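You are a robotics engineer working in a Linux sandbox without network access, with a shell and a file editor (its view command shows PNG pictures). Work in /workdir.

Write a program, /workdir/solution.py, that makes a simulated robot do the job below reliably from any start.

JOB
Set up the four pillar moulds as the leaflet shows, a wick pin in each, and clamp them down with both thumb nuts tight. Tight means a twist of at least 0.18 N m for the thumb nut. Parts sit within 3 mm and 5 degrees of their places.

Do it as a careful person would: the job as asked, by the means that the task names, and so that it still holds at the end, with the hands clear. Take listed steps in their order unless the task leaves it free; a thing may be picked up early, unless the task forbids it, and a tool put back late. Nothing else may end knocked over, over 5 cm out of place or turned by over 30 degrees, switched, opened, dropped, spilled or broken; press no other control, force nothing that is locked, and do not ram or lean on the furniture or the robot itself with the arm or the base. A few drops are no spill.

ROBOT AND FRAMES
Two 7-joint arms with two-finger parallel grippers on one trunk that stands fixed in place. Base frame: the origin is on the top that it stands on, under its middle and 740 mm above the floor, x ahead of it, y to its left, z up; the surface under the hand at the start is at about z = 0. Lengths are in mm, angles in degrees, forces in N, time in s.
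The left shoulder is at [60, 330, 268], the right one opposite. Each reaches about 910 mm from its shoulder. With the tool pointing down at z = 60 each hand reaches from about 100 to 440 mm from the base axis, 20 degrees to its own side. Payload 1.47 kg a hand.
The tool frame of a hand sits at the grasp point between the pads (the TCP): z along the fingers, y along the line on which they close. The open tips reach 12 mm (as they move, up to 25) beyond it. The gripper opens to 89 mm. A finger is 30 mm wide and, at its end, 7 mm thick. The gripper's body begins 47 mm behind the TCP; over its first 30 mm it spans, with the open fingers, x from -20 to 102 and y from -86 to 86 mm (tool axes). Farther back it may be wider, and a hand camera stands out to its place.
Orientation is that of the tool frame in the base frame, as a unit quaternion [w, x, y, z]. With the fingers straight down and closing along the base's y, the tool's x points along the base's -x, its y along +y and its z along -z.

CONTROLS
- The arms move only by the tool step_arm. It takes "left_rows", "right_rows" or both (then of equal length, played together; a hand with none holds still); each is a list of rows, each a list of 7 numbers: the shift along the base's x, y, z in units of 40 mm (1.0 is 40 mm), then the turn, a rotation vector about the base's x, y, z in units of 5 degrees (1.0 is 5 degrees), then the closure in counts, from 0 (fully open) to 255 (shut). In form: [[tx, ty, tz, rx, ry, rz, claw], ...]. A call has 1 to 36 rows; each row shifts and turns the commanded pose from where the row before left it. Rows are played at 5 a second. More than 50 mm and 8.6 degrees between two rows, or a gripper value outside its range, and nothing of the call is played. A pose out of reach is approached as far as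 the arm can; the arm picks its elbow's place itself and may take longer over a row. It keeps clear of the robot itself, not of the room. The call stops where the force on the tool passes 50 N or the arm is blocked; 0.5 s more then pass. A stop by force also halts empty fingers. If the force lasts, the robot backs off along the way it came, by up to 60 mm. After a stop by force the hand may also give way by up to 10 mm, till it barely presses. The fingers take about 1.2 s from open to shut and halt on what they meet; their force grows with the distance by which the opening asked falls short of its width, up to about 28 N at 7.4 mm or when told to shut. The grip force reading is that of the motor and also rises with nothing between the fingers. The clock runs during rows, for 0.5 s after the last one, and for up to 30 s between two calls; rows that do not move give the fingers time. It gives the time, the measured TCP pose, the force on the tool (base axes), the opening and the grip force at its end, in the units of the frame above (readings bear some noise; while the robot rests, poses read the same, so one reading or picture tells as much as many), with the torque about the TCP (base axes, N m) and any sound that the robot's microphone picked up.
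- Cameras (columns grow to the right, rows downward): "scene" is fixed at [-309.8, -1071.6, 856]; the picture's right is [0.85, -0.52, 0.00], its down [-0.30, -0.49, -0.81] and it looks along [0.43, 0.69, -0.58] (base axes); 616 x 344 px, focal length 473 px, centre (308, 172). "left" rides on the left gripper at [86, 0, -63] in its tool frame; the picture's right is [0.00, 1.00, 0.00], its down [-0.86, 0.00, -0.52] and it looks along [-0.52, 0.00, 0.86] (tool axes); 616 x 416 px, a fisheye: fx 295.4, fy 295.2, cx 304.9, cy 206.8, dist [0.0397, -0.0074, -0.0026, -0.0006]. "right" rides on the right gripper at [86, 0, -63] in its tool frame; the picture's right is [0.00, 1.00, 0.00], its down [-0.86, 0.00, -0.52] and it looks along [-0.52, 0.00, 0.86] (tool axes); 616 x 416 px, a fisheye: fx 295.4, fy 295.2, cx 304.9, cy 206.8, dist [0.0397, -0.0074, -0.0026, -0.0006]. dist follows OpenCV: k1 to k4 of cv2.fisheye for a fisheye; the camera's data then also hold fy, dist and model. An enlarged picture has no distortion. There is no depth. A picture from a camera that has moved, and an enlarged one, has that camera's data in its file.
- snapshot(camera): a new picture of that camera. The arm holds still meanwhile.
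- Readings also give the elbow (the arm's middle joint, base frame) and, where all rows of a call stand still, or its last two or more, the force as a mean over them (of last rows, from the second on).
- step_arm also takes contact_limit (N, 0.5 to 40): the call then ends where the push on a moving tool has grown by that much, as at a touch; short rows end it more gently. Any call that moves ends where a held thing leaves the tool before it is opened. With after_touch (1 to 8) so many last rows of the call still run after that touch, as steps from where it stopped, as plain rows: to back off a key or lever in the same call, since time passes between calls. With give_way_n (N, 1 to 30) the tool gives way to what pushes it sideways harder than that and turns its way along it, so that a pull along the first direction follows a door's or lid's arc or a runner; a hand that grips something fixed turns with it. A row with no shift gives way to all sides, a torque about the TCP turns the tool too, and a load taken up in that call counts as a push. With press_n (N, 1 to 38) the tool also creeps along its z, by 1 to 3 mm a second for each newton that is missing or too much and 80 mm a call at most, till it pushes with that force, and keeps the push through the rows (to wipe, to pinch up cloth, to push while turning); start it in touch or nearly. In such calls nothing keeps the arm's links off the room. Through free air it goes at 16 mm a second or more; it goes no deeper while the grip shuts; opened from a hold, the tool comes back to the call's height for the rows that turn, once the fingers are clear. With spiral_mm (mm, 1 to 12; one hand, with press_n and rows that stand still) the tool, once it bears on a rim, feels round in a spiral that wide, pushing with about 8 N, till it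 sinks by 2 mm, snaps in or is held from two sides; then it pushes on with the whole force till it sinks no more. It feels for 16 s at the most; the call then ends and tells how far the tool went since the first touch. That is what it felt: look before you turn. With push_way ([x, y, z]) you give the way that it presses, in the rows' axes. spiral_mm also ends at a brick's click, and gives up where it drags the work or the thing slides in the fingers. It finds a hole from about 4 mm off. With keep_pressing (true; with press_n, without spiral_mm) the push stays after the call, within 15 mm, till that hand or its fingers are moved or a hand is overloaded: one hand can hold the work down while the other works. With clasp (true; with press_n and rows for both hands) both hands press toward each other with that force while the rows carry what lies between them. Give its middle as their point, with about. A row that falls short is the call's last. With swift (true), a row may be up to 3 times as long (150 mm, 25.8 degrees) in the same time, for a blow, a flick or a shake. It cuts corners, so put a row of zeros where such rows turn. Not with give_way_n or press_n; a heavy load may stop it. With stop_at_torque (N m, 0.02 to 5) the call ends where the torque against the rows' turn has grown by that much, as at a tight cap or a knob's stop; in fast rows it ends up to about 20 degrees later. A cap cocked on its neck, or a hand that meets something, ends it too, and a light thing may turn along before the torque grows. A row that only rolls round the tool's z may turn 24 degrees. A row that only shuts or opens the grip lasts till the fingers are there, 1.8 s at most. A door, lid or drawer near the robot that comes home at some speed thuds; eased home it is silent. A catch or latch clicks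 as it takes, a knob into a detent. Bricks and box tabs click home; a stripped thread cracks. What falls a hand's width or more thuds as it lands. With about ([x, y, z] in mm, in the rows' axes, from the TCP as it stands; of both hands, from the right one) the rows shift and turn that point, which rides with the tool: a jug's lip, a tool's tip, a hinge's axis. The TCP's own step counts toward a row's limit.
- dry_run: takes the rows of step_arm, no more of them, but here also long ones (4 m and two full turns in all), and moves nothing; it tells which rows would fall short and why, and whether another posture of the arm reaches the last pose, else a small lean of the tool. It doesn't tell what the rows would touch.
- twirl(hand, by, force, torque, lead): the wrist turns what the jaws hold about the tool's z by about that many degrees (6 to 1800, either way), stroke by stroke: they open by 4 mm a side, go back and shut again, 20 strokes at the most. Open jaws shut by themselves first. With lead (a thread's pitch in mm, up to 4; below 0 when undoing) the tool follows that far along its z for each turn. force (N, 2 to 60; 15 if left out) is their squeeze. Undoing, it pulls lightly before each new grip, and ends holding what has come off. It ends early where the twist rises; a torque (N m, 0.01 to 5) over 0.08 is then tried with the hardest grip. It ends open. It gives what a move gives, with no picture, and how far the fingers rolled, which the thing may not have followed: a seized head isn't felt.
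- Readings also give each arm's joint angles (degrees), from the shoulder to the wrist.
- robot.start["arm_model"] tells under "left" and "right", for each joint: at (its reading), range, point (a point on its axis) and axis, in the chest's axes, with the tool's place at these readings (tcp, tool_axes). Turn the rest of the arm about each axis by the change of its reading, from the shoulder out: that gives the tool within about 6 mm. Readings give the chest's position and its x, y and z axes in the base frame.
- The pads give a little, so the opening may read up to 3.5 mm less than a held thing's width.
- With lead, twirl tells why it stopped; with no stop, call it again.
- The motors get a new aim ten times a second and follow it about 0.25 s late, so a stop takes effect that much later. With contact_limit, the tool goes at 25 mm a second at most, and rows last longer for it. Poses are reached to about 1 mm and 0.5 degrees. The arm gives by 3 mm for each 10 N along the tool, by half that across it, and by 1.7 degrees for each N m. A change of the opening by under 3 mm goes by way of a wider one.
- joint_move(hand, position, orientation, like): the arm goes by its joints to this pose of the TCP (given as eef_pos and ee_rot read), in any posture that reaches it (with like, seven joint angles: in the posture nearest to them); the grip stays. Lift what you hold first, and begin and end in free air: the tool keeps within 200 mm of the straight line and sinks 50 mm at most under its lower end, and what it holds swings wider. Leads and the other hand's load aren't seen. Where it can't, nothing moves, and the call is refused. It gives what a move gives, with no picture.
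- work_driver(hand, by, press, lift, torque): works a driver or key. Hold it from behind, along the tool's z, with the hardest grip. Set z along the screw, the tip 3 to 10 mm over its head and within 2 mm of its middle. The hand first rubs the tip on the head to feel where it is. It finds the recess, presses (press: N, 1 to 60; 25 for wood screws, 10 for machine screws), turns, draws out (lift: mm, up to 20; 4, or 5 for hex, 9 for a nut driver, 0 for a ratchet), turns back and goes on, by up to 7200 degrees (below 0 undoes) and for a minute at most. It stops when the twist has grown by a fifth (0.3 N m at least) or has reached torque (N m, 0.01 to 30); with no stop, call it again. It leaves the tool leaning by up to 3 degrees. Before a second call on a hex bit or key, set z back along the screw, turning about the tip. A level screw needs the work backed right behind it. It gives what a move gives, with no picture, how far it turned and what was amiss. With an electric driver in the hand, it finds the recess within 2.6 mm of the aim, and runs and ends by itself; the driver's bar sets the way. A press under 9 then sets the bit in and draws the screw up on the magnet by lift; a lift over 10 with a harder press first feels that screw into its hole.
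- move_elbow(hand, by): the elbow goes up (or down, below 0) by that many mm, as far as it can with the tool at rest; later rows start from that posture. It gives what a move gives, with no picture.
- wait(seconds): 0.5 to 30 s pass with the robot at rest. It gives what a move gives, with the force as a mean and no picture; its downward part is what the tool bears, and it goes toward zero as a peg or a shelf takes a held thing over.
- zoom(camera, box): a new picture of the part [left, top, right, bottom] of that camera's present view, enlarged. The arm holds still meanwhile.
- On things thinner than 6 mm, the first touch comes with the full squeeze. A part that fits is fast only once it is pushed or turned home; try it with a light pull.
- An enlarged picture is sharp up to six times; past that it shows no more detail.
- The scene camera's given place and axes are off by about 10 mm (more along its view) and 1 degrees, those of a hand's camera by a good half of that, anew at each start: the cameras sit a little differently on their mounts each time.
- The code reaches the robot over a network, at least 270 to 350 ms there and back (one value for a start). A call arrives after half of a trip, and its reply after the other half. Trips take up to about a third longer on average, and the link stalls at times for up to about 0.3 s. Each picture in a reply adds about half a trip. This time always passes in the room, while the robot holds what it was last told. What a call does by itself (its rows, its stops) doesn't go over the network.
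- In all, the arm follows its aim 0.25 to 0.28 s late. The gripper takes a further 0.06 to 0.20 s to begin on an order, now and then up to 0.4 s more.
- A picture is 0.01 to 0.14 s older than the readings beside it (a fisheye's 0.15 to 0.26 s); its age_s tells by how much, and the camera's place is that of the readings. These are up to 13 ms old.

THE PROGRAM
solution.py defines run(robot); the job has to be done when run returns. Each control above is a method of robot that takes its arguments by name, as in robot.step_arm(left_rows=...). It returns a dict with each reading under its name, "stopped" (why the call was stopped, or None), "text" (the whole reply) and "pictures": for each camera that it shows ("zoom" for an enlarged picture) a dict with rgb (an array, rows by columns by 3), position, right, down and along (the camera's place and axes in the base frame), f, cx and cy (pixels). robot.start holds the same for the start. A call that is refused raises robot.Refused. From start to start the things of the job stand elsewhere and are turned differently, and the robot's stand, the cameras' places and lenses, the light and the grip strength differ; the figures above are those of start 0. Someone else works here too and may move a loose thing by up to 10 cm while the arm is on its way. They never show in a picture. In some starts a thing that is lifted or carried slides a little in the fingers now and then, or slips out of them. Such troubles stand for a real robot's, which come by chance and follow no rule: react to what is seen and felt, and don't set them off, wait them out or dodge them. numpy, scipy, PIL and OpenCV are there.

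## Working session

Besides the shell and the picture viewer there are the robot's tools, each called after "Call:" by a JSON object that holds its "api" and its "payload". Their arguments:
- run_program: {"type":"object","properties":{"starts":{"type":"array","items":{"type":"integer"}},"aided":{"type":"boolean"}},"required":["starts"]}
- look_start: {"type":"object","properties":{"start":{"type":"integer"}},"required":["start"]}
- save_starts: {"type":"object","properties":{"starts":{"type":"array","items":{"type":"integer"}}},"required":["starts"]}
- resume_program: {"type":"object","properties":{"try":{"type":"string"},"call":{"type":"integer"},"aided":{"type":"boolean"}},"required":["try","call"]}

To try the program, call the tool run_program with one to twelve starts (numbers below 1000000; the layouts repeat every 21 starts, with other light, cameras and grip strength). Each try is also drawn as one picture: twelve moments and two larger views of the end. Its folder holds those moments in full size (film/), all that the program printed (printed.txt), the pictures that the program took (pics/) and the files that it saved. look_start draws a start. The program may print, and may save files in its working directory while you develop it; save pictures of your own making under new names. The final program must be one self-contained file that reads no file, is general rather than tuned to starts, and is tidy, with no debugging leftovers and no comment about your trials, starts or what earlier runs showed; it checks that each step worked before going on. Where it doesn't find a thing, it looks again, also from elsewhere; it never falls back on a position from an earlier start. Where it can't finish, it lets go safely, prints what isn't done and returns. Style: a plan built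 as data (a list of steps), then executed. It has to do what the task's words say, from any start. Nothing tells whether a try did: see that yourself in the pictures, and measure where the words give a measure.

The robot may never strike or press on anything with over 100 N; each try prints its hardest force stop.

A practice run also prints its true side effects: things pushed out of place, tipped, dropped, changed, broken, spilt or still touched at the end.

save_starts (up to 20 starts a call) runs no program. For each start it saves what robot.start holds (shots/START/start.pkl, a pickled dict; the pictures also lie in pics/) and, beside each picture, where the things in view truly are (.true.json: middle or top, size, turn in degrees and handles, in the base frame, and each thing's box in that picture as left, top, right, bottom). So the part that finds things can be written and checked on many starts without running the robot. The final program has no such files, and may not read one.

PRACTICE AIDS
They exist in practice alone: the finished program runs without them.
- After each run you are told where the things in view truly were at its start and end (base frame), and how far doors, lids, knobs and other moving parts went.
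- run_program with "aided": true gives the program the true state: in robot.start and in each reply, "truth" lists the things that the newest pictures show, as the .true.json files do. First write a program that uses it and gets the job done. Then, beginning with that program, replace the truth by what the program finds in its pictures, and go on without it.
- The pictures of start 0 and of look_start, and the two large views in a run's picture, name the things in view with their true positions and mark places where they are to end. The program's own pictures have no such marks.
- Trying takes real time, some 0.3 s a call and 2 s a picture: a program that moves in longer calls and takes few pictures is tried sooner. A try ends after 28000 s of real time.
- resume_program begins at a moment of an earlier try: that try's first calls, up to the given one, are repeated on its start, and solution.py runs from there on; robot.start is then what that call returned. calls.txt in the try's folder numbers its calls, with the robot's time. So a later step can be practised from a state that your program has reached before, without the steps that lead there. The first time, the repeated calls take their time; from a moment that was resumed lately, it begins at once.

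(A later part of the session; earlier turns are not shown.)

```bash
cd /workdir; cat src/e_arm.py src/f_survey.py
```

```text
# ------------------------------------------------------------------ the arms

SIDES = ("left", "right")
SHOULDER = {"left": np.array([60.0, 330, 268]), "right": np.array([60.0, -330, 268])}
JOINT_SIGNS = {"left": np.array([-1, 1, -1, 1, -1, 1, -1]), "right": np.ones(7)}
JOINT_RANGES = np.array([[-175, 175], [-116, 118], [-175, 175], [-3, 181], [-175, 175], [-95, 178], [-175, 175]])
ROBOT_BLOCKS = [Block(np.zeros(3), 52, 48), Block(np.array([5.0, 0, 0]), 12, 125, (38, 18)),     # mast and columns
                *(Block(at, radius, top) for at in SHOULDER.values() for radius, top in ((64, 16), (48, 330)))]
UPPER_ARM, FOREARM, WRIST = np.array([52.5, 0, 293]), np.array([-77.5, 0, 342.5]), np.array([-76, 0, 246.8])
CLAW_STEP = 0.349        # mm of opening for each count of closure


class Trouble(Exception):
    """A step did not go as it should have."""


class Stuck(Exception):
    """The job cannot go on."""


def tool_pose(at, yaw, tilt=0.0):
    """The tool pointing down; at yaw 0 its camera is on the robot's side, and a tilt lifts the camera."""
    return Pose(at, turn_z(yaw) @ turn_y(tilt) @ POINTING_DOWN)


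def posture(side, pose):
    """The easiest elbow-up joint angles for a tool pose and their strain, or None."""
    def about(axis, angles):
        return Rotation.from_rotvec(np.outer(angles, np.eye(3)[axis])).as_matrix()

    def dot(a, b):
        return np.sum(a * b, axis=1, keepdims=True)

    def frame(first, second):
        return np.stack([first, second, np.cross(first, second)], axis=2)

    roll = np.radians(np.tile(np.arange(-168, 169, 3.0), 2))
    branch = np.repeat([1, -1], len(roll) // 2)[:, None]
    hand = pose.axes @ np.diag([-1, -1, 1]) @ about(2, -roll)
    wrist = pose.at - hand @ WRIST - SHOULDER[side]
    bend = (dot(wrist, wrist)[:, 0] - UPPER_ARM @ UPPER_ARM - FOREARM @ FOREARM) \
        / (2 * np.linalg.norm(UPPER_ARM) * np.linalg.norm(FOREARM))
    elbow = np.arccos(np.clip(bend, -1, 1)) + np.arctan2(*UPPER_ARM[::2]) - np.arctan2(*FOREARM[::2])
    forearm = about(1, elbow)
    line, own_line = unit(wrist), unit(UPPER_ARM + forearm @ FOREARM)
    own_side = forearm[:, :, 2] - dot(forearm[:, :, 2], own_line) * own_line
    pitch_axis = hand[:, :, 1] - dot(hand[:, :, 1], line) * line
    swing = -dot(forearm[:, :, 2], own_line) * dot(hand[:, :, 1], line) \
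        / np.sqrt(dot(own_side, own_side) * dot(pitch_axis, pitch_axis) + 1e-12)
    sideways = np.clip(swing, -1, 1) * unit(pitch_axis) \
        + branch * np.sqrt(np.clip(1 - swing ** 2, 0, 1)) * np.cross(line, unit(pitch_axis))
    upper = frame(line, sideways) @ frame(own_line, unit(own_side)).transpose(0, 2, 1)
    rest = (upper @ forearm).transpose(0, 2, 1) @ hand
    way = np.where(upper[:, 2, 0] > 0, -1, 1)
    joints = np.degrees(np.column_stack([
        np.arctan2(way * upper[:, 1, 2], way * upper[:, 0, 2]), way * np.arccos(np.clip(upper[:, 2, 2], -1, 1)),
        np.arctan2(way * upper[:, 2, 1], -way * upper[:, 2, 0]), elbow,
        np.arctan2(-rest[:, 0, 1], rest[:, 1, 1]), np.arctan2(-rest[:, 2, 0], rest[:, 2, 2]), roll]))
    usable = (np.abs(bend) < 0.995) & (np.abs(swing[:, 0]) <= 1) & ((upper @ UPPER_ARM)[:, 2] > 60) \
        & np.all((joints > JOINT_RANGES[:, 0] + 2) & (joints < JOINT_RANGES[:, 1] - 2), axis=1)
    if not usable.any():
        return None
    size = np.abs(joints[usable])
    strain = size[:, 2] + size[:, 4] + 3 * np.maximum(size[:, 3] - 170, 0) + 2 * np.maximum(45 - size[:, 3], 0) \
        + np.maximum(size[:, 6] - 150, 0)
    return joints[usable][np.argmin(strain)] * JOINT_SIGNS[side], float(strain.min())


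class Link:
    """The way to the robot; it keeps the newest readings."""

    def __init__(self, robot):
        self.robot, self.readings = robot, robot.start

    def call(self, control, **arguments):
        reply = getattr(self.robot, control)(**arguments)
        if "left_eef_pos" in reply:
            self.readings = reply
        return reply


class Arm:
    """One arm with its gripper and camera.  Poses are in the frame that the cameras agree on."""

    def __init__(self, link, side):
        self.link, self.side = link, side
        self.mount = Mount()
        self.claw = 0.0
        self.biases = []
        self.lens = link.readings["pictures"][side]
        self.view_of(self.lens)

    def reading(self, name):
        return np.array(self.link.readings[f"{self.side}_{name}"], float)

    @property
    def bias(self):
        return np.mean(self.biases, axis=0) + self.mount.error[6:]

    @property
    def pose(self):
        axes = Rotation.from_quat(np.roll(self.reading("ee_rot"), -1)).as_matrix()
        return Pose(self.reading("eef_pos") + self.bias, axes)

    @property
    def opening(self):
        return float(self.reading("grip_width"))

    def view_of(self, picture):
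        view = View(picture, self.mount, self.opening)
        self.biases.append(view.tool.at - self.mount.error[6:] - self.reading("eef_pos"))
        return view

    def snapshot(self):
        return self.view_of(self.link.call("snapshot", camera=self.side)["pictures"][self.side])

    def zoom(self, points):
        """An enlarged picture that takes in these points."""
        camera = (self.pose @ CAMERA_ON_TOOL).shifted(-self.mount.error[6:])
        whole = View({**self.lens, "position": camera.at, **dict(zip(("right", "down", "along"), camera.axes.T))},
                     self.mount)
        limit = np.array(whole.rgb.shape[1::-1])
        pixels = np.clip(whole.project(points), 0, limit)
        half = np.clip(np.ptp(pixels, axis=0).max() / 2 + 6, 50, limit[1] / 2)
        middle = np.clip((pixels.min(axis=0) + pixels.max(axis=0)) / 2, half, limit - half)
        box = [int(value) for value in (*(middle - half), *(middle + half))]
        return self.view_of(self.link.call("zoom", camera=self.side, box=box)["pictures"]["zoom"])

    def rows_along(self, poses, stride=42.0, swing=8.0):
        """Rows for step_arm that lead from the present pose through these poses."""
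        poses = [self.pose, *poses]
        moves = np.array([[*(b.at - a.at), *turn_between(a.axes, b.axes)] for a, b in zip(poses, poses[1:])])
        lengths = np.maximum(np.linalg.norm(moves[:, :3], axis=1) / stride, np.linalg.norm(moves[:, 3:], axis=1) / swing)
        rows = []
        for move, count in zip(moves, np.maximum(np.ceil(lengths), 1).astype(int)):
            rows += [[*(move[:3] / count / 40), *(move[3:] / count / 5), self.claw]] * count
        return [[float(value) for value in row] for row in rows]

    def play(self, rows, **options):
        """Play rows; tells why they were stopped, if they were."""
        for first in range(0, len(rows), 36):
            reply = self.link.call("step_arm", **{f"{self.side}_rows": rows[first:first + 36]}, **options)
            if reply["stopped"]:
                log("stopped", reply["stopped"], reply.get("sound"), quiet="contact_limit" in options)
                return reply["stopped"]
        return None

    def still(self, count=1, **options):
        return self.play([[0, 0, 0, 0, 0, 0, self.claw]] * count, **options)

    def move(self, *poses, stride=42.0, swing=8.0):
        """Go through free air."""
        stopped = self.play(self.rows_along(poses, stride, swing))
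        if stopped or np.linalg.norm(self.pose.at - poses[-1].at) > 8:
            log("short", self.pose.at, poses[-1].at, self.reading("joint angles"), self.link.readings["text"][-200:].replace("\n", " "))
            raise Trouble(f"the {self.side} arm did not get through ({stopped})")

    def feel(self, pose, limit, stride=4.0):
        """Go toward a pose till the tool meets something; tells whether it did."""
        return self.play(self.rows_along([pose], stride, 2.0), contact_limit=limit) is not None

    def settle(self, pose, within=0.35):
        """Take out what the last move fell short by."""
        for gain in (1.0, 0.7, 0.7):
            now = self.pose
            change = np.concatenate([pose.at - now.at, turn_between(now.axes, pose.axes)])
            if np.linalg.norm(change * [1, 1, 0.4, 1.2, 1.2, 1.2]) < within:
                return
            self.move(now.nudged(gain * change))

    def reaches(self, poses):
        """Whether the arm could go through these poses."""
        rows = self.rows_along(poses, 1000.0, 90.0)
        reply = self.link.call("dry_run", **{f"{self.side}_rows": rows})
        log("dry", len(rows), reply["text"][:300], quiet="fall short" not in reply["text"])
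        return "fall short" not in reply["text"]

    def jump(self, pose):
        """Go by the joints into the easiest posture for a pose in free air; tells whether it could."""
        best = posture(self.side, pose)
        if best is None:
            return False
        try:
            reply = self.link.call("joint_move", hand=self.side, position=(pose.at - self.bias).tolist(),
                                   orientation=np.roll(Rotation.from_matrix(pose.axes).as_quat(), 1).tolist(),
                                   like=best[0].tolist())
        except self.link.robot.Refused:
            return False
        if reply["stopped"]:
            raise Trouble(f"the {self.side} arm did not get through ({reply['stopped']})")
        return True

    def twirl(self, degrees, **options):
        """Screw what lies between the fingers in or out; tells why that stopped early, if it did."""
        reply = self.link.call("twirl", hand=self.side, by=float(degrees), lead=float(np.sign(degrees) * PITCH), **options)
        log("twirl", degrees, reply.get("fingers rolled"), reply["stopped"], reply.get("heard"), self.pose.at, self.opening, reply["time"])
        self.aim_fingers(max(self.opening, 42))
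        return reply["stopped"]

    def aim_fingers(self, opening):
        """The opening that the next rows ask for."""
        self.claw = float(np.clip((FULL_OPENING - opening) / CLAW_STEP, 0, 255))

    def set_fingers(self, opening):
        self.aim_fingers(opening)
        self.still()


# ------------------------------------------------------------ finding things

HUES = {"red": (2, 12), "yellow": (48, 13), "green": (135, 30), "blue": (224, 14)}     # middle and half width
CELL = 2.0
MAP_X, MAP_Y = np.arange(-120, 781, CELL), np.arange(-720, 721, CELL)
MAP = np.stack(np.broadcast_arrays(MAP_X[None], MAP_Y[:, None], 0.0), -1)
SIGHT = 420.0        # how far to the side a camera still sees well
SURE = 0.55          # the quality of a fit that can be believed


def from_above(view, image, z, stride=1):
    """A view's image drawn onto the level z of the map, and where it is seen well."""
    grid = MAP[::stride, ::stride] + UP * z
    near = np.hypot(*(grid - view.eye.at).T[:2]).T < SIGHT
    pixels = np.full((*near.shape, 2), -9.0)
    pixels[near] = view.project(grid[near])
    return view.sample(image, pixels), view.shows(pixels)


def grey_shares(view):
    """Each pixel's shares of red, green and blue, with the colour cast of the light taken out."""
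    rgb = np.float32(view.rgb) + 3
    shares = rgb / rgb.mean(axis=2, keepdims=True)
    greyish = (np.ptp(shares, axis=2) < 0.35) & (rgb[..., 1] > 70)
    return shares / np.median(shares[greyish], axis=0) if greyish.any() else shares


def tint(view, colour):
    """How clearly each pixel has this colour, from 0 to 1."""
    hue, saturation, _ = cv2.split(cv2.cvtColor(grey_shares(view), cv2.COLOR_RGB2HSV))
    middle, width = HUES[colour]
    return np.clip((saturation - 0.15) / 0.2, 0, 1) * np.clip((width - np.abs(wrap(hue - middle))) / 6 + 1, 0, 1)


def edge_field(views, z, channel):
    """The edges that the views agree on at level z, as complex numbers.

    Their angle is that of the gradient; for the grey channel it is doubled, so that the sign drops out.
    """
    total, count = 0, 0.7
    for view in views:
        value, seen = from_above(view, tint(view, channel) if channel in HUES else np.float32(view.rgb).mean(axis=2), z)
        slope = cv2.Sobel(value, -1, 1, 0) + 1j * cv2.Sobel(value, -1, 0, 1)
        size = np.abs(slope) + 1e-6
        edge = slope / (size + (1.2 if channel in HUES else cv2.blur(value, (9, 9)) / 4 + 10))
        seen = ndimage.binary_erosion(seen)
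        total = total + seen * (edge * slope / size if channel == "grey" else edge)
        count = count + seen
    return total / count


def match(edges, shape, half, yaw, blur):
    """How well a circle (half = radius) or a rectangle (half = two half sides) fits at each cell."""
    reach = int((np.linalg.norm(half) + 3 * blur) / CELL) + 2
    local = np.stack(np.meshgrid(*[np.arange(-reach, reach + 1) * CELL] * 2), -1) @ turn_z(yaw)[:2, :2]
    gap = np.linalg.norm(local, axis=2) - half[0] if len(half) == 1 else outside(*(np.abs(local) - half).T).T
    normal = np.gradient(gap, axis=1) + 1j * np.gradient(gap, axis=0)
    normal = normal / (np.abs(normal) + 1e-6)
    weight = np.exp(-0.5 * (gap / blur) ** 2)
    kernel = (normal ** 2 if shape.channel == "grey" else -shape.sign * normal) * weight / weight.sum()
    return sum(cv2.filter2D(np.float32(take(edges)), -1, np.float32(take(kernel)), borderType=cv2.BORDER_CONSTANT)
               for take in (np.real, np.imag))


def best_places(edges, shape, half, count, blur=1.6, yaws=(0,)):
    """The poses on the table at which an outline fits best."""
    score, best_yaw = np.full(edges.shape, -1, np.float32), np.zeros(edges.shape)
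    for yaw in yaws:
        fitness = match(edges, shape, np.array(half), yaw, blur)
        best_yaw[fitness > score] = yaw
        score = np.maximum(score, fitness)
    keep_off = np.maximum(np.array(half * 2) * 1.3 if len(half) == 1 else np.array(half) * 0.15, 14) / CELL
    places = []
    for _ in range(count):
        row, column = np.unravel_index(np.argmax(score), score.shape)
        places.append(Pose(MAP[row, column], turn_z(best_yaw[row, column])))
        cv2.ellipse(score, ((int(column), int(row)), tuple(2 * keep_off), best_yaw[row, column]), -1, -1)
    return places


def nearest_views(views, pose, count=5):
    """The views that show a place best."""
    at = pose.at[None] + UP * 10
    showing = [view for view in views if view.shows(view.project(at))[0] and apart(view.eye.at, pose.at) < SIGHT]
    return sorted(showing, key=lambda view: np.linalg.norm(view.eye.at - pose.at) / view.focal[0])[:count]


def ways(pose, *names):
    """Freedoms for a fit: shifts along a pose's own axes (x, y, z) and turns about them (X, Y, Z)."""
    return [np.roll([*pose.axes[:, "xyz".index(name.lower())], 0, 0, 0], 3 * name.isupper()) for name in names]


def has_spokes(views, place, colour):
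    """Whether the ring at a place is a cap: its three spokes make the brightness swing round it."""
    angle = np.radians(np.arange(0, 360, 5))
    circle = place.at + np.column_stack([np.cos(angle), np.sin(angle), 0 * angle]) * (RING_RADIUS[colour] + 0.5) / 2 + UP * 14
    swings = []
    for view in nearest_views(views, place, 3):
        level = np.log(view.sample(view.rgb, view.project(circle)) + 15.0)
        swings.append(np.abs(np.exp(3j * np.outer([1, 2], angle)) @ level).sum(axis=0).max() / len(angle))
    return np.median(swings or [0]) > 0.11


def is_black(views, place):
    """Whether the thing at a place is without colour, as a nut is."""
    points = place.at + np.array([[8, 0, 18], [-8, 0, 18], [0, 8, 18], [0, -8, 18]])
    colours = [view.sample(view.rgb, view.project(points)).mean(axis=0) for view in nearest_views(views, place, 3)]
    return bool(colours) and np.median([np.ptp(rgb) / (rgb.max() + 25) for rgb in colours]) < 0.24


def guesses(part, views, free):
    """Poses that a part may stand in, on the cells that are `free`, with the freedoms and spans to try them by."""
    shape, flat = part.shape, [SHIFT_X, SHIFT_Y]
    if part.kind == "plate":
        places = best_places(edge_field(views, 14, "light") * free, shape, PLATE_HALF, 2, 3, range(0, 180, 3))
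        return [(place @ Pose(0 * UP, turn_z(flip)), ways(place, *"xyZ"), [14, 5, 2]) for place in places for flip in (0, 180)]
    if part.kind == "bar":
        places = best_places(edge_field(views, 22, "grey") * free, shape, BAR_HALF, 3, 2.5, range(0, 180, 2))
        return [(place @ Pose(UP * (rest + 7), turn([roll, 0, 0])) @ Pose(-7 * UP), ways(place, *"xyZzY"), [12, 5, 1.5, 0, 0])
                for place in places for rest in (0, 7, 14) for roll in (0, 90)]
    level, radius, count = {"tube": (90, part.radius - 1.3, 4), "pin": (3, DISC_RADIUS, 24),
                            "nut": (14, NUT_RADIUS, 10)}.get(part.kind, (14, part.radius, 3))
    places = best_places(edge_field(views, level, shape.channel) * free, shape, (radius,), count)
    if part.kind in RINGS:
        places = [place for place in places if has_spokes(views, place, part.colour) == (part.kind == "cap")]
    return [(place, flat, [6, 6]) for place in places if part.kind != "nut" or is_black(views, place)]


def locate(parts, views, others=(), free=True):
    """Find these parts in the views, clear of the `others`; returns those that were not found."""
    blocks = [block for other in others for block in other.blocks()]
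    free = free & np.all([block.beside(MAP) > 2 for block in blocks] + [np.ones(MAP.shape[:2], bool)], axis=0)
    fits = []
    for name, part in {str(part): part for part in parts}.items():
        for pose, freedoms, spans in guesses(part, views, free):
            fits.append((name, fit(part.shape, pose, nearest_views(views, pose), freedoms, spans, blocks)))
    missing, taken = list(parts), list(others)
    for name, found in sorted(fits, key=lambda item: -item[1].quality):
        part = next((part for part in missing if str(part) == name), None)
        if part and found.quality > SURE - 0.1 * (part.kind in RINGS) and not any(other.overlaps(found.pose) for other in taken):
            part.pose = found.pose
            log("found", part, found.pose.at, found.pose.lean, found.quality)
            missing.remove(part)
            taken.append(part)
    return missing


def learn_mounts(mounts, views, rings, passes):
    """Calibrate the cameras on coloured parts; each pass has a span to search and the least quality that counts."""
    for span, least in passes:
        sightings = []
        for part in rings:
            fits = [fit(part.shape, part.pose, [view], [SHIFT_X, SHIFT_Y], [span, span])
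                    for view in nearest_views(views, part.pose, len(views))]
            sightings.append((part, [found.scans[0] for found in fits if found.quality > least
                                     and found.scans[0].share > 0.8 and found.scans[0].scale < 1.9]))
        calibrate(mounts, [(part, scans) for part, scans in sightings if len(scans) > 1])
    for view in views:
        view.open_pixels = view.mask_hand()


def rough_rings(views):
    """Places of the feet and caps, as far as they show before the cameras are calibrated."""
    return [Part("cap" if has_spokes(views, place, colour) else "foot", colour, place) for colour in COLOURS
            for place in best_places(edge_field(views, 12, colour), shape_of("cap", colour), (RING_RADIUS[colour],), 2, 4)]


def find_leaflet(views, parts):
    """The pose of the middle of the leaflet's lower edge."""
    free = (MAP[..., 0] > 250) & np.all([block.beside(MAP) > 14 for part in parts for block in part.blocks()], axis=0)
    places = best_places(edge_field(views, 0, "grey") * free, LEAFLET_SHAPE, (0.1, LEAFLET_HALF), 12, 2, range(-40, 41, 2))
    fits = [fit(LEAFLET_SHAPE, place, nearest_views(views, place, 6), ways(place, *"xyZ"), [4, 30, 1]) for place in places]
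    return max(fits, key=lambda found: found.quality - 3e-4 * abs(found.pose.at[1]))


def bare_table(view):
    """The pixels that show nothing but table: its colour, and no edge."""
    level = cv2.GaussianBlur(np.log(np.float32(view.rgb) + 25), (0, 0), 1.0)
    slope = np.hypot(cv2.Sobel(level, -1, 1, 0), cv2.Sobel(level, -1, 0, 1)).max(axis=2)
    colourful = np.ptp(cv2.blur(grey_shares(view), (3, 3)), axis=2) > 0.3
    smooth = cv2.morphologyEx(view.open_pixels * ((slope < 0.16) & ~colourful), cv2.MORPH_OPEN, np.ones((3, 3)))
    _, labels, stats, _ = cv2.connectedComponentsWithStats(smooth, connectivity=4)
    return np.uint8(smooth & (stats[:, cv2.CC_STAT_AREA] > 6000)[labels])


class Clutter:
    """The room that other things may take up: all that no camera has seen past onto the bare table."""

    STRIDE, LEVEL, LEVELS = 2, 12.0, 26

    def __init__(self, views, parts, leaflet):
        pictures = []          # 1 for bare table, 2 for what is known and 0 for anything else
        for view in views:
            rest = view.blank(np.ones_like(view.open_pixels), [LEAFLET_SHAPE.samples[:, 0]], leaflet, 4)
            for part in parts:
                view.blank(rest, part.hulls(), part.pose, 5)
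            pictures.append(np.uint8(np.where(rest, bare_table(view), 2)))
        self.map = MAP[::self.STRIDE, ::self.STRIDE]
        self.solid = np.zeros((self.LEVELS + 3, *self.map.shape[:2]), bool)
        standing = (self.map[..., 0] > 0) & np.all([block.beside(self.map) > 22 for block in ROBOT_BLOCKS], axis=0)
        for level in range(self.LEVELS):
            drawn = [from_above(view, picture, level * self.LEVEL, self.STRIDE) for view, picture in zip(views, pictures)]
            blocked, bare, known = (sum(np.int8(shown & (image == value)) for image, shown in drawn) for value in range(3))
            standing = standing & (bare < np.clip((bare + blocked) / 3, 1, 2)) & ((blocked > 0) | (known == 0))
            self.solid[level] = standing = standing if level else ndimage.binary_opening(standing, np.ones((3, 3)))
        self.forget([])

    def forget(self, parts):
        """Clear the cells on which these parts stand."""
        for block in (block for part in parts for block in part.blocks()):
            self.solid[:, block.beside(self.map) < 8] = False
        self.distances = ndimage.distance_transform_edt(~self.solid, (self.LEVEL, *[CELL * self.STRIDE] * 2))

    def distance(self, points):
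        cells = (points - self.map[0, 0]) / [CELL * self.STRIDE, CELL * self.STRIDE, self.LEVEL]
        return ndimage.map_coordinates(self.distances, cells.T[::-1], order=1, mode="nearest")
```

```bash
cd /workdir; cat src/g_scene.py src/h_hands.py src/i_survey.py
```

```text
# ------------------------------------------------------ room, routes and grasps

TILTS = (0, -10, 10, -20, 20, -30, 30, -40, 40)
LEAST_ROOM = 3.0
LEAFLET_DEPTH = 195.0        # its stand reaches back to the wall


class Scene:
    """Where everything is."""

    def __init__(self):
        self.parts = []
        self.leaflet = self.clutter = None

    def of_kind(self, kind):
        return [part for part in self.parts if part.kind == kind]

    @property
    def plate(self):
        return self.of_kind("plate")[0]

    def blocks(self, without=()):
        return [block for part in self.parts if part not in without for block in part.blocks()]

    def room(self, points, blocks):
        """The least distance from these points to anything that they could meet, the table left out."""
        low, high = points.min(axis=0), points.max(axis=0)
        middle, span = (low + high) / 2, np.linalg.norm((high - low)[:2]) / 2
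        gaps = [block.distance(points).min() for block in [*blocks, *ROBOT_BLOCKS]
                if block.top > low[2] - 1 and block.beside(middle) < span + 30]
        if self.leaflet:
            back, along, up = self.leaflet.inverse().apply(points).T
            sine, cosine = np.sin(np.radians(LEAFLET_LEAN)), np.cos(np.radians(LEAFLET_LEAN))
            gaps += [outside(up * sine - back * cosine, np.abs(along) - LEAFLET_HALF, up - LEAFLET_LENGTH * cosine).min() - 3,
                     self.leaflet.at[0] + LEAFLET_DEPTH - high[0], self.clutter.distance(points).min()]
        return float(min([30, *gaps]))


def arm_room(side, points):
    """How far these points of a hand stay outside the margins that the arms keep from their columns."""
    return min((np.hypot(*(points - at)[:, :2].T) - np.where((name != side) & (points[:, 2] > 150), 125, 80)).min()
               for name, at in SHOULDER.items())


def tool_yaw(pose):
    return heading(pose.axes[:, 1]) - 90


def spin(side, pose):
    """The tool's yaw against its arm's direction; the wrist cannot turn through 0."""
    return (tool_yaw(pose) - heading(pose.at - SHOULDER[side])) % 360


def arc(side, start, goal, height, pull):
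    """Poses that go up, swing about the arm's base, drawn in by `pull`, and come down."""
    ends = np.array([(apart(pose.at, SHOULDER[side]), heading(pose.at - SHOULDER[side]), spin(side, pose),
                      max(pose.at[2], height)) for pose in (start, goal)])
    leans = [turn_z(-tool_yaw(pose)) @ pose.axes for pose in (start, goal)]
    lean = turn_between(*leans)
    outward, around, twist, rise = ends[1] - ends[0]
    length = np.linalg.norm([abs(outward) + 3.2 * abs(pull), np.radians(around) * ends[:, 0].max(), rise])
    count = int(max(length / 36, np.hypot(around + twist, np.linalg.norm(lean)) / 7)) + 3
    poses = []
    for share in np.interp(np.arange(count + 1), [0, 1, count - 1, count], [0, 0.5 / (count - 1), 1 - 0.5 / (count - 1), 1]):
        radius, direction, own, z = ends[0] + share * (ends[1] - ends[0])
        at = SHOULDER[side] * [1, 1, 0] + turn_z(direction) @ [radius - pull * np.sin(np.pi * share), 0, z]
        poses.append(Pose(at, turn_z(direction + own) @ turn(share * lean) @ leans[0]))
    return poses + [goal]


def routes(scene, side, start, goal, body, without=()):
    """Ways from one pose to another on which the hand and its load (`body`) touch nothing, the shortest first."""
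    blocks = scene.blocks(without)
    lowest = STUD_TOP + 12 - min(pose.apply(body)[:, 2].min() - pose.at[2] for pose in (start, goal))
    at_ends = min(12, *(scene.room(pose.apply(body), blocks) - 1 for pose in (start, goal)))
    for height, pull in ((0, 0), (0, 70), (0, -70), (290, 0), (290, 70), (360, 0), (290, 150), (360, 100), (360, -100), (420, 60)):
        poses = arc(side, start, goal, max(height, lowest), pull)
        if all(posture(side, pose) for pose in poses[::2]) \
                and all(arm_room(side, pose.apply(body)) > -8 for pose in poses) \
                and all(scene.room(pose.apply(body), blocks) >= at_ends for pose in poses):
            yield poses


def open_width(part, play):
    return min(FULL_OPENING, round(part.width + 2 * play))


def grip_pose(part, at, tips, yaw, tilt):
    """The tool with its pads about the vertical through a point and their lowest corner at the height `tips`."""
    tool = tool_pose([*at[:2], tips], yaw, tilt)
    along, corner = tool.axes[:, 2], 15 * abs(tool.axes[2, 0])
    return tool.shifted(UP * corner - along * (tip_reach(part.width) + 0.4) + min(part.height / 3, 12) * along * [1, 1, 0])


def grips(part, tilt):
    """Tool poses of this tilt in which the fingers would hold a part as it now lies."""
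    pose = part.pose
    if part.kind == "bar":
        middle = pose.apply(UP * part.height / 2)
        tips = middle[2] - (part.height + 2 * part.radius - part.width) / 2 + GRIP_Z["bar"]
        return [grip_pose(part, middle, tips, pose.yaw + flip, tilt) for flip in (0, 180)]
    return [grip_pose(part, pose.at, pose.at[2] + GRIP_Z[part.kind], yaw, tilt) for yaw in range(0, 360, 10)]


def setting_down(part, hold, seat):
    """Tool poses that bring a part, held like this, to a seat; it may be turned there as far as it is alike all round."""
    yaws = (0, 180) if part.kind == "bar" else range(0, 360, 10)
    return [Pose(seat.at, turn_z(yaw) @ seat.axes) @ hold.inverse() for yaw in yaws]


def rated(scene, part, side, tools, play, at):
    """Those of the tool poses that have room and reach, each with its cost; the part is at `at` meanwhile."""
    blocks = [block for block in scene.blocks([part]) if not block.is_under(at)]
    hands = [hand_points(open_width(part, gap), 5) for gap in (0, play)]
    options = []
    for tool in tools:
        if not 8 < spin(side, tool) < 352:
            continue
        shut, spread = (tool.apply(points) for points in hands)
        margin = min(arm_room(side, spread + UP * rise) for rise in (0, 110))
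        room = min(scene.room(points, blocks) for points in (shut, spread)) if margin > -6 and shut[:, 2].min() > 1 else 0
        postures = [posture(side, tool.shifted(UP * rise)) for rise in (0, 160)] if room >= LEAST_ROOM else [None]
        if all(postures):
            strain = max(strain for _, strain in postures)
            options.append((tool, max(20 - room, 0) ** 2 / 8 + max(12 - margin, 0) + 0.06 * strain + 0.4 * max(strain - 90, 0)))
    return options


@dataclass
class Grasp:
    part: Part
    side: str
    pick: Pose           # the tool where it takes the part
    drop: Pose           # and where it lets go, if that is settled
    cost: float

    def is_like(self, other):
        return self.side == other.side and np.linalg.norm(turn_between(self.pick.axes, other.pick.axes)) < 25


def grasps(scene, part, seat, tilts, busy):
    """Ways to take a part and, if a seat is given, to bring it there; the best first.  `busy` is the side now at work."""
    found = []
    for tilt in tilts:
        if found and min(grasp.cost for grasp in found) < 0.8 * abs(tilt) - 3:
            continue
        for side in SIDES:
            picks = rated(scene, part, side, grips(part, tilt), 7, part.pose.at)
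            drops = [(None, 0)]
            if picks and seat:
                hold = picks[0][0].inverse() @ Pose(part.pose.at, turn_z(part.pose.yaw if part.kind == "bar" else 0))
                drops = rated(scene, part, side, setting_down(part, hold, seat), 5, seat.at)
            for pick, pick_cost in picks if drops else ():
                costs = [cost + (0.015 * abs(spin(side, drop) - spin(side, pick)) if drop else 0) for drop, cost in drops]
                total = pick_cost + min(costs) + 0.8 * abs(tilt) + 3 * (side != busy)
                found.append(Grasp(part, side, pick, drops[np.argmin(costs)][0], total))
    distinct = []
    for grasp in sorted(found, key=lambda grasp: grasp.cost):
        if not any(grasp.is_like(other) for other in distinct):
            distinct.append(grasp)
    return distinct


def free_spots(scene, part, near):
    """Places on the table with room all round for a part, the best first."""
    spots = MAP[::15, ::15].reshape(-1, 3)
    spots = spots[(spots[:, 0] > 150) & (np.abs(spots[:, 1]) < 420)]
    blocks = scene.blocks([part]) + ROBOT_BLOCKS
    back, along, _ = scene.leaflet.inverse().apply(spots).T
    room = np.min([block.beside(spots) for block in blocks] + [scene.clutter.distance(spots), scene.leaflet.at[0] + 60 - spots[:, 0],
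                                                              outside(-back, np.abs(along) - LEAFLET_HALF)], axis=0)
    merit = np.minimum(room, 110) - 0.06 * np.linalg.norm(spots - near * [1, 1, 0], axis=1)
    return [spots[index] for index in np.argsort(-merit) if room[index] > part.radius + 25]


# --------------------------------------------------- carrying and setting down

MIRROR = {"left": 1, "right": -1}
SAFE_Z = 118.0       # finger tips at this height pass over every loose part
FLAT = [SHIFT_X, SHIFT_Y]


class Astray(Trouble):
    """A part is not where it was thought to be."""

    def __init__(self, part):
        super().__init__(f"the {part} is not where it was")
        self.part = part


def outline(part, pose):
    return pose.apply(np.concatenate(part.hulls()))


def rest_pose(side):
    return tool_pose([200, 700 * MIRROR[side], 380], -110 * MIRROR[side])


class Hands:
    """Both arms, one at work and the other out of the way, and what the working one holds."""

    def __init__(self, robot, scene):
        self.link, self.scene = Link(robot), scene
        self.arms = {side: Arm(self.link, side) for side in SIDES}
        self.arm = None
        self.load = self.hold = None       # the part in the hand, and its pose in the tool frame

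    def unfold(self):
        """Bring both arms from wherever they are to their rest poses."""
        for arm in self.arms.values():
            arm.move(Pose([*arm.pose.at[:2], max(arm.pose.at[2], 360)], arm.pose.axes))
        waiting = [side for side in SIDES[::-1] if not self.arms[side].jump(rest_pose(side))]
        if not all(self.arms[side].jump(rest_pose(side)) for side in waiting):
            raise Trouble("the arms found no way to their rest poses")

    def park(self):
        if self.arm and not self.try_travel(rest_pose(self.arm.side)):
            self.rise(380)
            if not self.arm.jump(rest_pose(self.arm.side)):
                raise Trouble(f"the {self.arm.side} arm found no way aside")
        self.arm = None

    def use(self, side):
        if self.arm is not self.arms[side]:
            self.park()
        self.arm = self.arms[side]

    def rise(self, height):
        """Go straight up."""
        pose = self.arm.pose
        if pose.at[2] < height:
            self.arm.play(self.arm.rows_along([pose.shifted(UP * min(20, height - pose.at[2]))], 10))
            self.arm.play(self.arm.rows_along([Pose([*pose.at[:2], height], pose.axes)]))

    def body(self):
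        """Points all over the hand and its load, in the tool frame."""
        points = hand_points(round(max(self.arm.opening, FULL_OPENING - CLAW_STEP * self.arm.claw)), 10)
        return np.vstack([points, self.hold.apply(surface(self.load.hulls(), 8))]) if self.load else points

    def route(self, goal, onward=()):
        """A clear way to a pose from which the arm can go on through the `onward` poses, or None."""
        arm = self.arm
        for _, poses in zip(range(3), routes(self.scene, arm.side, arm.pose, goal, self.body(), [self.load])):
            if arm.reaches([*poses[::1 + len(poses) // 12], *poses[-2:], *onward]):
                return poses
        return None

    def try_travel(self, goal, onward=()):
        poses = self.route(goal, onward)
        if poses:
            self.arm.move(*poses)
        return bool(poses)

    def travel(self, goal):
        if not self.try_travel(goal):
            raise Trouble(f"the {self.arm.side} arm found no route")

    def look_at(self, points, yaws, height=75.0):
        """An enlarged picture of these points from above, with the first of the tool yaws that will do; or None."""
        self.arm.aim_fingers(FULL_OPENING)
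        middle = [*(points.min(axis=0) + points.max(axis=0))[:2] / 2, max(points[:, 2].max() + height, 175)]
        for yaw in yaws:
            goal = tool_pose(middle + turn_z(yaw) @ [15, 0, 0], yaw)
            if 8 < spin(self.arm.side, goal) < 352 and self.scene.room(goal.apply(self.body()), self.scene.blocks()) > 10 \
                    and self.try_travel(goal):
                return self.arm.zoom(points)
        return None

    def sight(self, part, pick):
        """Find a part under the hand anew; gives the view and the pose for the grip, moved along with the part."""
        view = self.arm.snapshot()
        freedoms, spans = (ways(part.pose, "y"), [2]) if part.kind == "bar" else (FLAT, [5, 5])
        found = fit(part.shape, part.pose, [view], freedoms, spans, self.scene.blocks([part]))
        log("see", part, found.pose.at - part.pose.at, found.quality, view=view, items=[(part.shape, found.pose)])
        if found.quality < 0.5:
            raise Astray(part)
        pick, part.pose = pick.shifted(found.pose.at - part.pose.at), found.pose
        return view, pick

    def approach(self, options):
        """Go over the part by the first of the grasps that the arm can carry through, and give that one."""
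        first = options[0].side
        for grasp in [*[option for option in options if option.side == first][:5], *options[:12]]:
            self.use(grasp.side)
            self.arm.aim_fingers(open_width(grasp.part, 7))
            lowest = grasp.pick.apply(self.body())[:, 2].min()
            onward = [grasp.pick]
            if grasp.drop:
                onward += [*arc(grasp.side, grasp.pick, grasp.drop, 230, 0)[::6], grasp.drop.shifted(UP * 90), grasp.drop]
            if self.try_travel(grasp.pick.shifted(UP * (max(SAFE_Z, grasp.part.top + 10) - lowest)), onward):
                log("==", grasp.part, grasp.side, grasp.cost, tool_yaw(grasp.pick), 180 - grasp.pick.lean, self.link.readings["time"])
                return grasp
        return None

    def take(self, grasp, review):
        """Take a part from the pose over it; `review` is shown the picture of its surroundings."""
        part, arm = grasp.part, self.arm
        view, pick = self.sight(part, grasp.pick)
        review(view, part)
        over = UP * (part.top + 8 - pick.apply(self.body())[:, 2].min())
        if arm.pose.at[2] > (pick.at + over)[2] + 30:
            arm.move(pick.shifted(over))
            _, pick = self.sight(part, pick)
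        arm.settle(pick.shifted(over), 0.7)
        if arm.feel(pick, 6):
            raise Trouble(f"the fingers met something at the {part}")
        arm.set_fingers(0)
        log("grip", arm.opening, arm.reading("finger_force"), arm.pose.at - pick.at, arm.reading("ft_force"))
        if abs(arm.opening + 1.2 - part.width) > 3.2:
            raise Astray(part)
        self.load, self.hold = part, arm.pose.inverse() @ part.pose
        self.hold.at[1] -= self.hold.apply(UP * part.height / 2)[1]
        arm.move(arm.pose.shifted(UP * 12), stride=6)

    @property
    def load_pose(self):
        return self.arm.pose @ self.hold

    def holds_on(self):
        return self.arm.opening > self.load.width - 4

    def measure_load(self):
        """Find how the part sits in the fingers now, as it may have slid."""
        part, points = self.load, outline(self.load, self.load_pose)
        if not self.holds_on():
            raise Astray(part)
        view = self.arm.snapshot() if part.kind == "bar" else self.arm.zoom(np.vstack([points, points - UP * 14]))
        view.open_pixels = view.frame_mask()
        tool = view.tool
        pads, across = tool.apply(UP * 12), tool.axes[:, 1]
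        count = 3 if part.kind in ("pin", "bar", "nut") else 4          # their place along the pads does not show well

        def attempt(slide, rock, spans):
            pose = Pose(pads - UP * slide, turn(across * rock)) @ (tool @ self.hold).shifted(-pads)
            freedoms = [*ways(tool, "z"), [*np.cross(np.radians(across), pose.at - pads), *across], *ways(tool, "y", "x")]
            return fit(part.shape, pose, [view], freedoms[:count], spans[:count], guesses=3)

        fits = [attempt(0, 0, [0, 0, 0, 0])]
        if fits[0].quality < 0.85:
            fits += [attempt(slide, rock, [5, 5, 0, 3])
                     for slide, rock in ((0, 0), (7, 0), (14, 0), (21, 0), (28, 0), (0, 8), (0, -8), (8, 8), (8, -8))
                     if slide + abs(rock) <= part.height * 0.8 + 4]
        found = max(fits, key=lambda found: found.quality - 0.06 * min(np.linalg.norm(found.pose.at - fits[0].pose.at), 1.4))
        hold = tool.inverse() @ found.pose
        log("hold", hold.at - self.hold.at, turn_between(self.hold.axes, hold.axes), fits[0].quality, found.quality, view=view, items=[(part.shape, found.pose)])
        if found.quality < 0.5:
            raise Trouble(f"the {part} does not sit well in the fingers")
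        self.hold = hold

    def look_past_load(self, points):
        """An enlarged picture of these points, with the load blanked from it."""
        view = self.arm.zoom(points)
        view.blank(view.open_pixels, self.load.hulls(), self.load_pose)
        return view

    def tool_for(self, seat, like):
        """The tool pose near `like` that brings the load upright onto a seat."""
        held = like @ self.hold
        axes = turn(unit(np.cross(held.axes[:, 2], UP)) * held.lean) @ held.axes
        if self.load.kind == "bar":
            axes = turn_z(held.yaw + wrap(2 * (seat.yaw - held.yaw)) / 2)
        return Pose(seat.at, axes) @ self.hold.inverse()

    def let_go(self):
        part, arm = self.load, self.arm
        part.pose = self.load_pose
        self.load = None
        arm.set_fingers(open_width(part, 5))
        clear = part.top + 6 - arm.pose.apply(self.body())[:, 2].min()
        arm.play(arm.rows_along([arm.pose.shifted(UP * clear)], 12) + [[0, 0, 0.6, 0, 0, 0, arm.claw]])

    def put_aside(self):
        """Stand the load on a free spot of the table."""
        part, scene = self.load, self.scene
        upright = (self.tool_for(Pose(0 * UP), self.arm.pose) @ self.hold).axes
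        body, blocks = surface(part.hulls(), 8) + UP, scene.blocks([part])
        for spot in free_spots(scene, part, scene.plate.pose.at)[:60:3]:
            seats = [Pose(spot, turn_z(yaw) @ upright) for yaw in range(0, 360, 10)]
            tools = [seat @ self.hold.inverse() for seat in seats if scene.room(seat.apply(body), blocks) > 15]
            for drop, _ in sorted(rated(scene, part, self.arm.side, tools, 5, spot), key=lambda option: option[1])[:9:4]:
                if self.try_travel(drop.shifted(UP * 110), [drop]):
                    return self.lower_onto(Pose(spot, (drop @ self.hold).axes), drop)
        raise Trouble(f"there is no place to put the {part} down")

    def lower_onto(self, spot, drop):
        self.measure_load()
        down = self.tool_for(spot, drop)
        self.arm.move(down.shifted(UP * 16), stride=25)
        self.arm.settle(down.shifted(UP * 16), 0.8)
        self.arm.feel(down.shifted(-UP * 5), 4, 2.5)
        part = self.load
        self.let_go()
        part.pose = Pose([*part.pose.at[:2], 0], spot.axes)


# ---------------------------------------------------------------- the survey

STATIONS = [(330, 520, 200), (130, 560, 130), (450, 430, 60), (590, 400, 180), (330, 250, 180), (170, 100, 170),
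            (350, 0, 90), (430, 130, 20)]        # x, y and tool yaw of the left camera; the right one's are mirrored
STATION_Z, STATION_TILT = 410.0, 20.0


def station_pose(side, station, twist):
    x, y, yaw = station
    tool = tool_pose(np.zeros(3), (yaw + twist) * MIRROR[side], STATION_TILT)
    return tool.shifted([x, y * MIRROR[side], STATION_Z] - tool.apply(CAMERA_ON_TOOL.at))


def station_views(hands, twist=0, near=None, count=2 * len(STATIONS)):
    """Pictures from over the table: from all stations, or from those nearest to a point."""
    poses = [(side, station_pose(side, station, twist)) for side in SIDES[::-1] for station in STATIONS]
    if near is not None:
        reach = sorted(apart(pose.at, near) for _, pose in poses)[count - 1]
        poses = [(side, pose) for side, pose in poses if apart(pose.at, near) <= reach]
    views = []
    for side, pose in sorted(poses, key=lambda item: hands.arms[item[0]] is not hands.arm):
        hands.use(side)
        hands.arm.aim_fingers(FULL_OPENING)
        if hands.try_travel(pose):
            views.append(hands.arm.snapshot())
            log("station", side, view=views[-1])
    return views


def close_views(hands, side):
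    """Enlarged pictures of one coloured part from all round, to calibrate a camera on."""
    hands.use(side)
    rings = [part for part in hands.scene.parts if part.kind in RINGS]
    views = []
    for ring in sorted(rings, key=lambda ring: apart(ring.pose.at, (270, 30 * MIRROR[side])))[:3]:
        direction = heading(ring.pose.at - SHOULDER[side])
        points = ring.pose.apply(np.concatenate(ring.hulls()) * 1.3)
        for angle in (30, 130, 230, 330):
            view = hands.look_at(points, [direction + angle], 160)
            if view and fit(ring.shape, ring.pose, [view], FLAT, [5, 5]).quality > 0.5:
                views.append(view)
                log("close", side, view=view, items=[(ring.shape, ring.pose)])
        if len(views) >= 3:
            break
    return views


def survey(hands):
    """Calibrate the cameras and find the kit, the leaflet and whatever else takes up room."""
    scene, mounts = hands.scene, [arm.mount for arm in hands.arms.values()]
    hands.unfold()
    views = station_views(hands)
    rings = rough_rings(views)
    learn_mounts(mounts, views, rings, ((16, 0.3), (6, 0.5), (3, 0.7)))
    groups = [[Part(kind, colour) for kind in RINGS for colour in COLOURS], [Part("plate")],
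              [Part("tube", colour) for colour in COLOURS], [Part("bar")], [Part("pin") for _ in range(4)],
              [Part("nut") for _ in range(2)]]
    parts = []
    for twist in (35, -35, None):
        for index, group in enumerate(groups):
            groups[index] = locate(group, views, parts)
            parts += [part for part in group if part not in groups[index]]
        missing = [str(part) for group in groups for part in group]
        if not missing:
            break
        if twist is None:
            raise Stuck(f"not found: {', '.join(missing)}")
        views += station_views(hands, twist)
    scene.parts, scene.leaflet = parts, find_leaflet(views, parts).pose
    log("leaflet", scene.leaflet.at, scene.leaflet.yaw)
    scene.clutter = Clutter(views, parts, scene.leaflet)
    for side in sorted(SIDES, key=lambda side: side != hands.arm.side):
        views += close_views(hands, side)
    learn_mounts(mounts, views, [part for part in parts if part.kind in RINGS], ((5, 0.6), (1.5, 0.7)))
    log("mounts", *[mount.error for mount in mounts])
```

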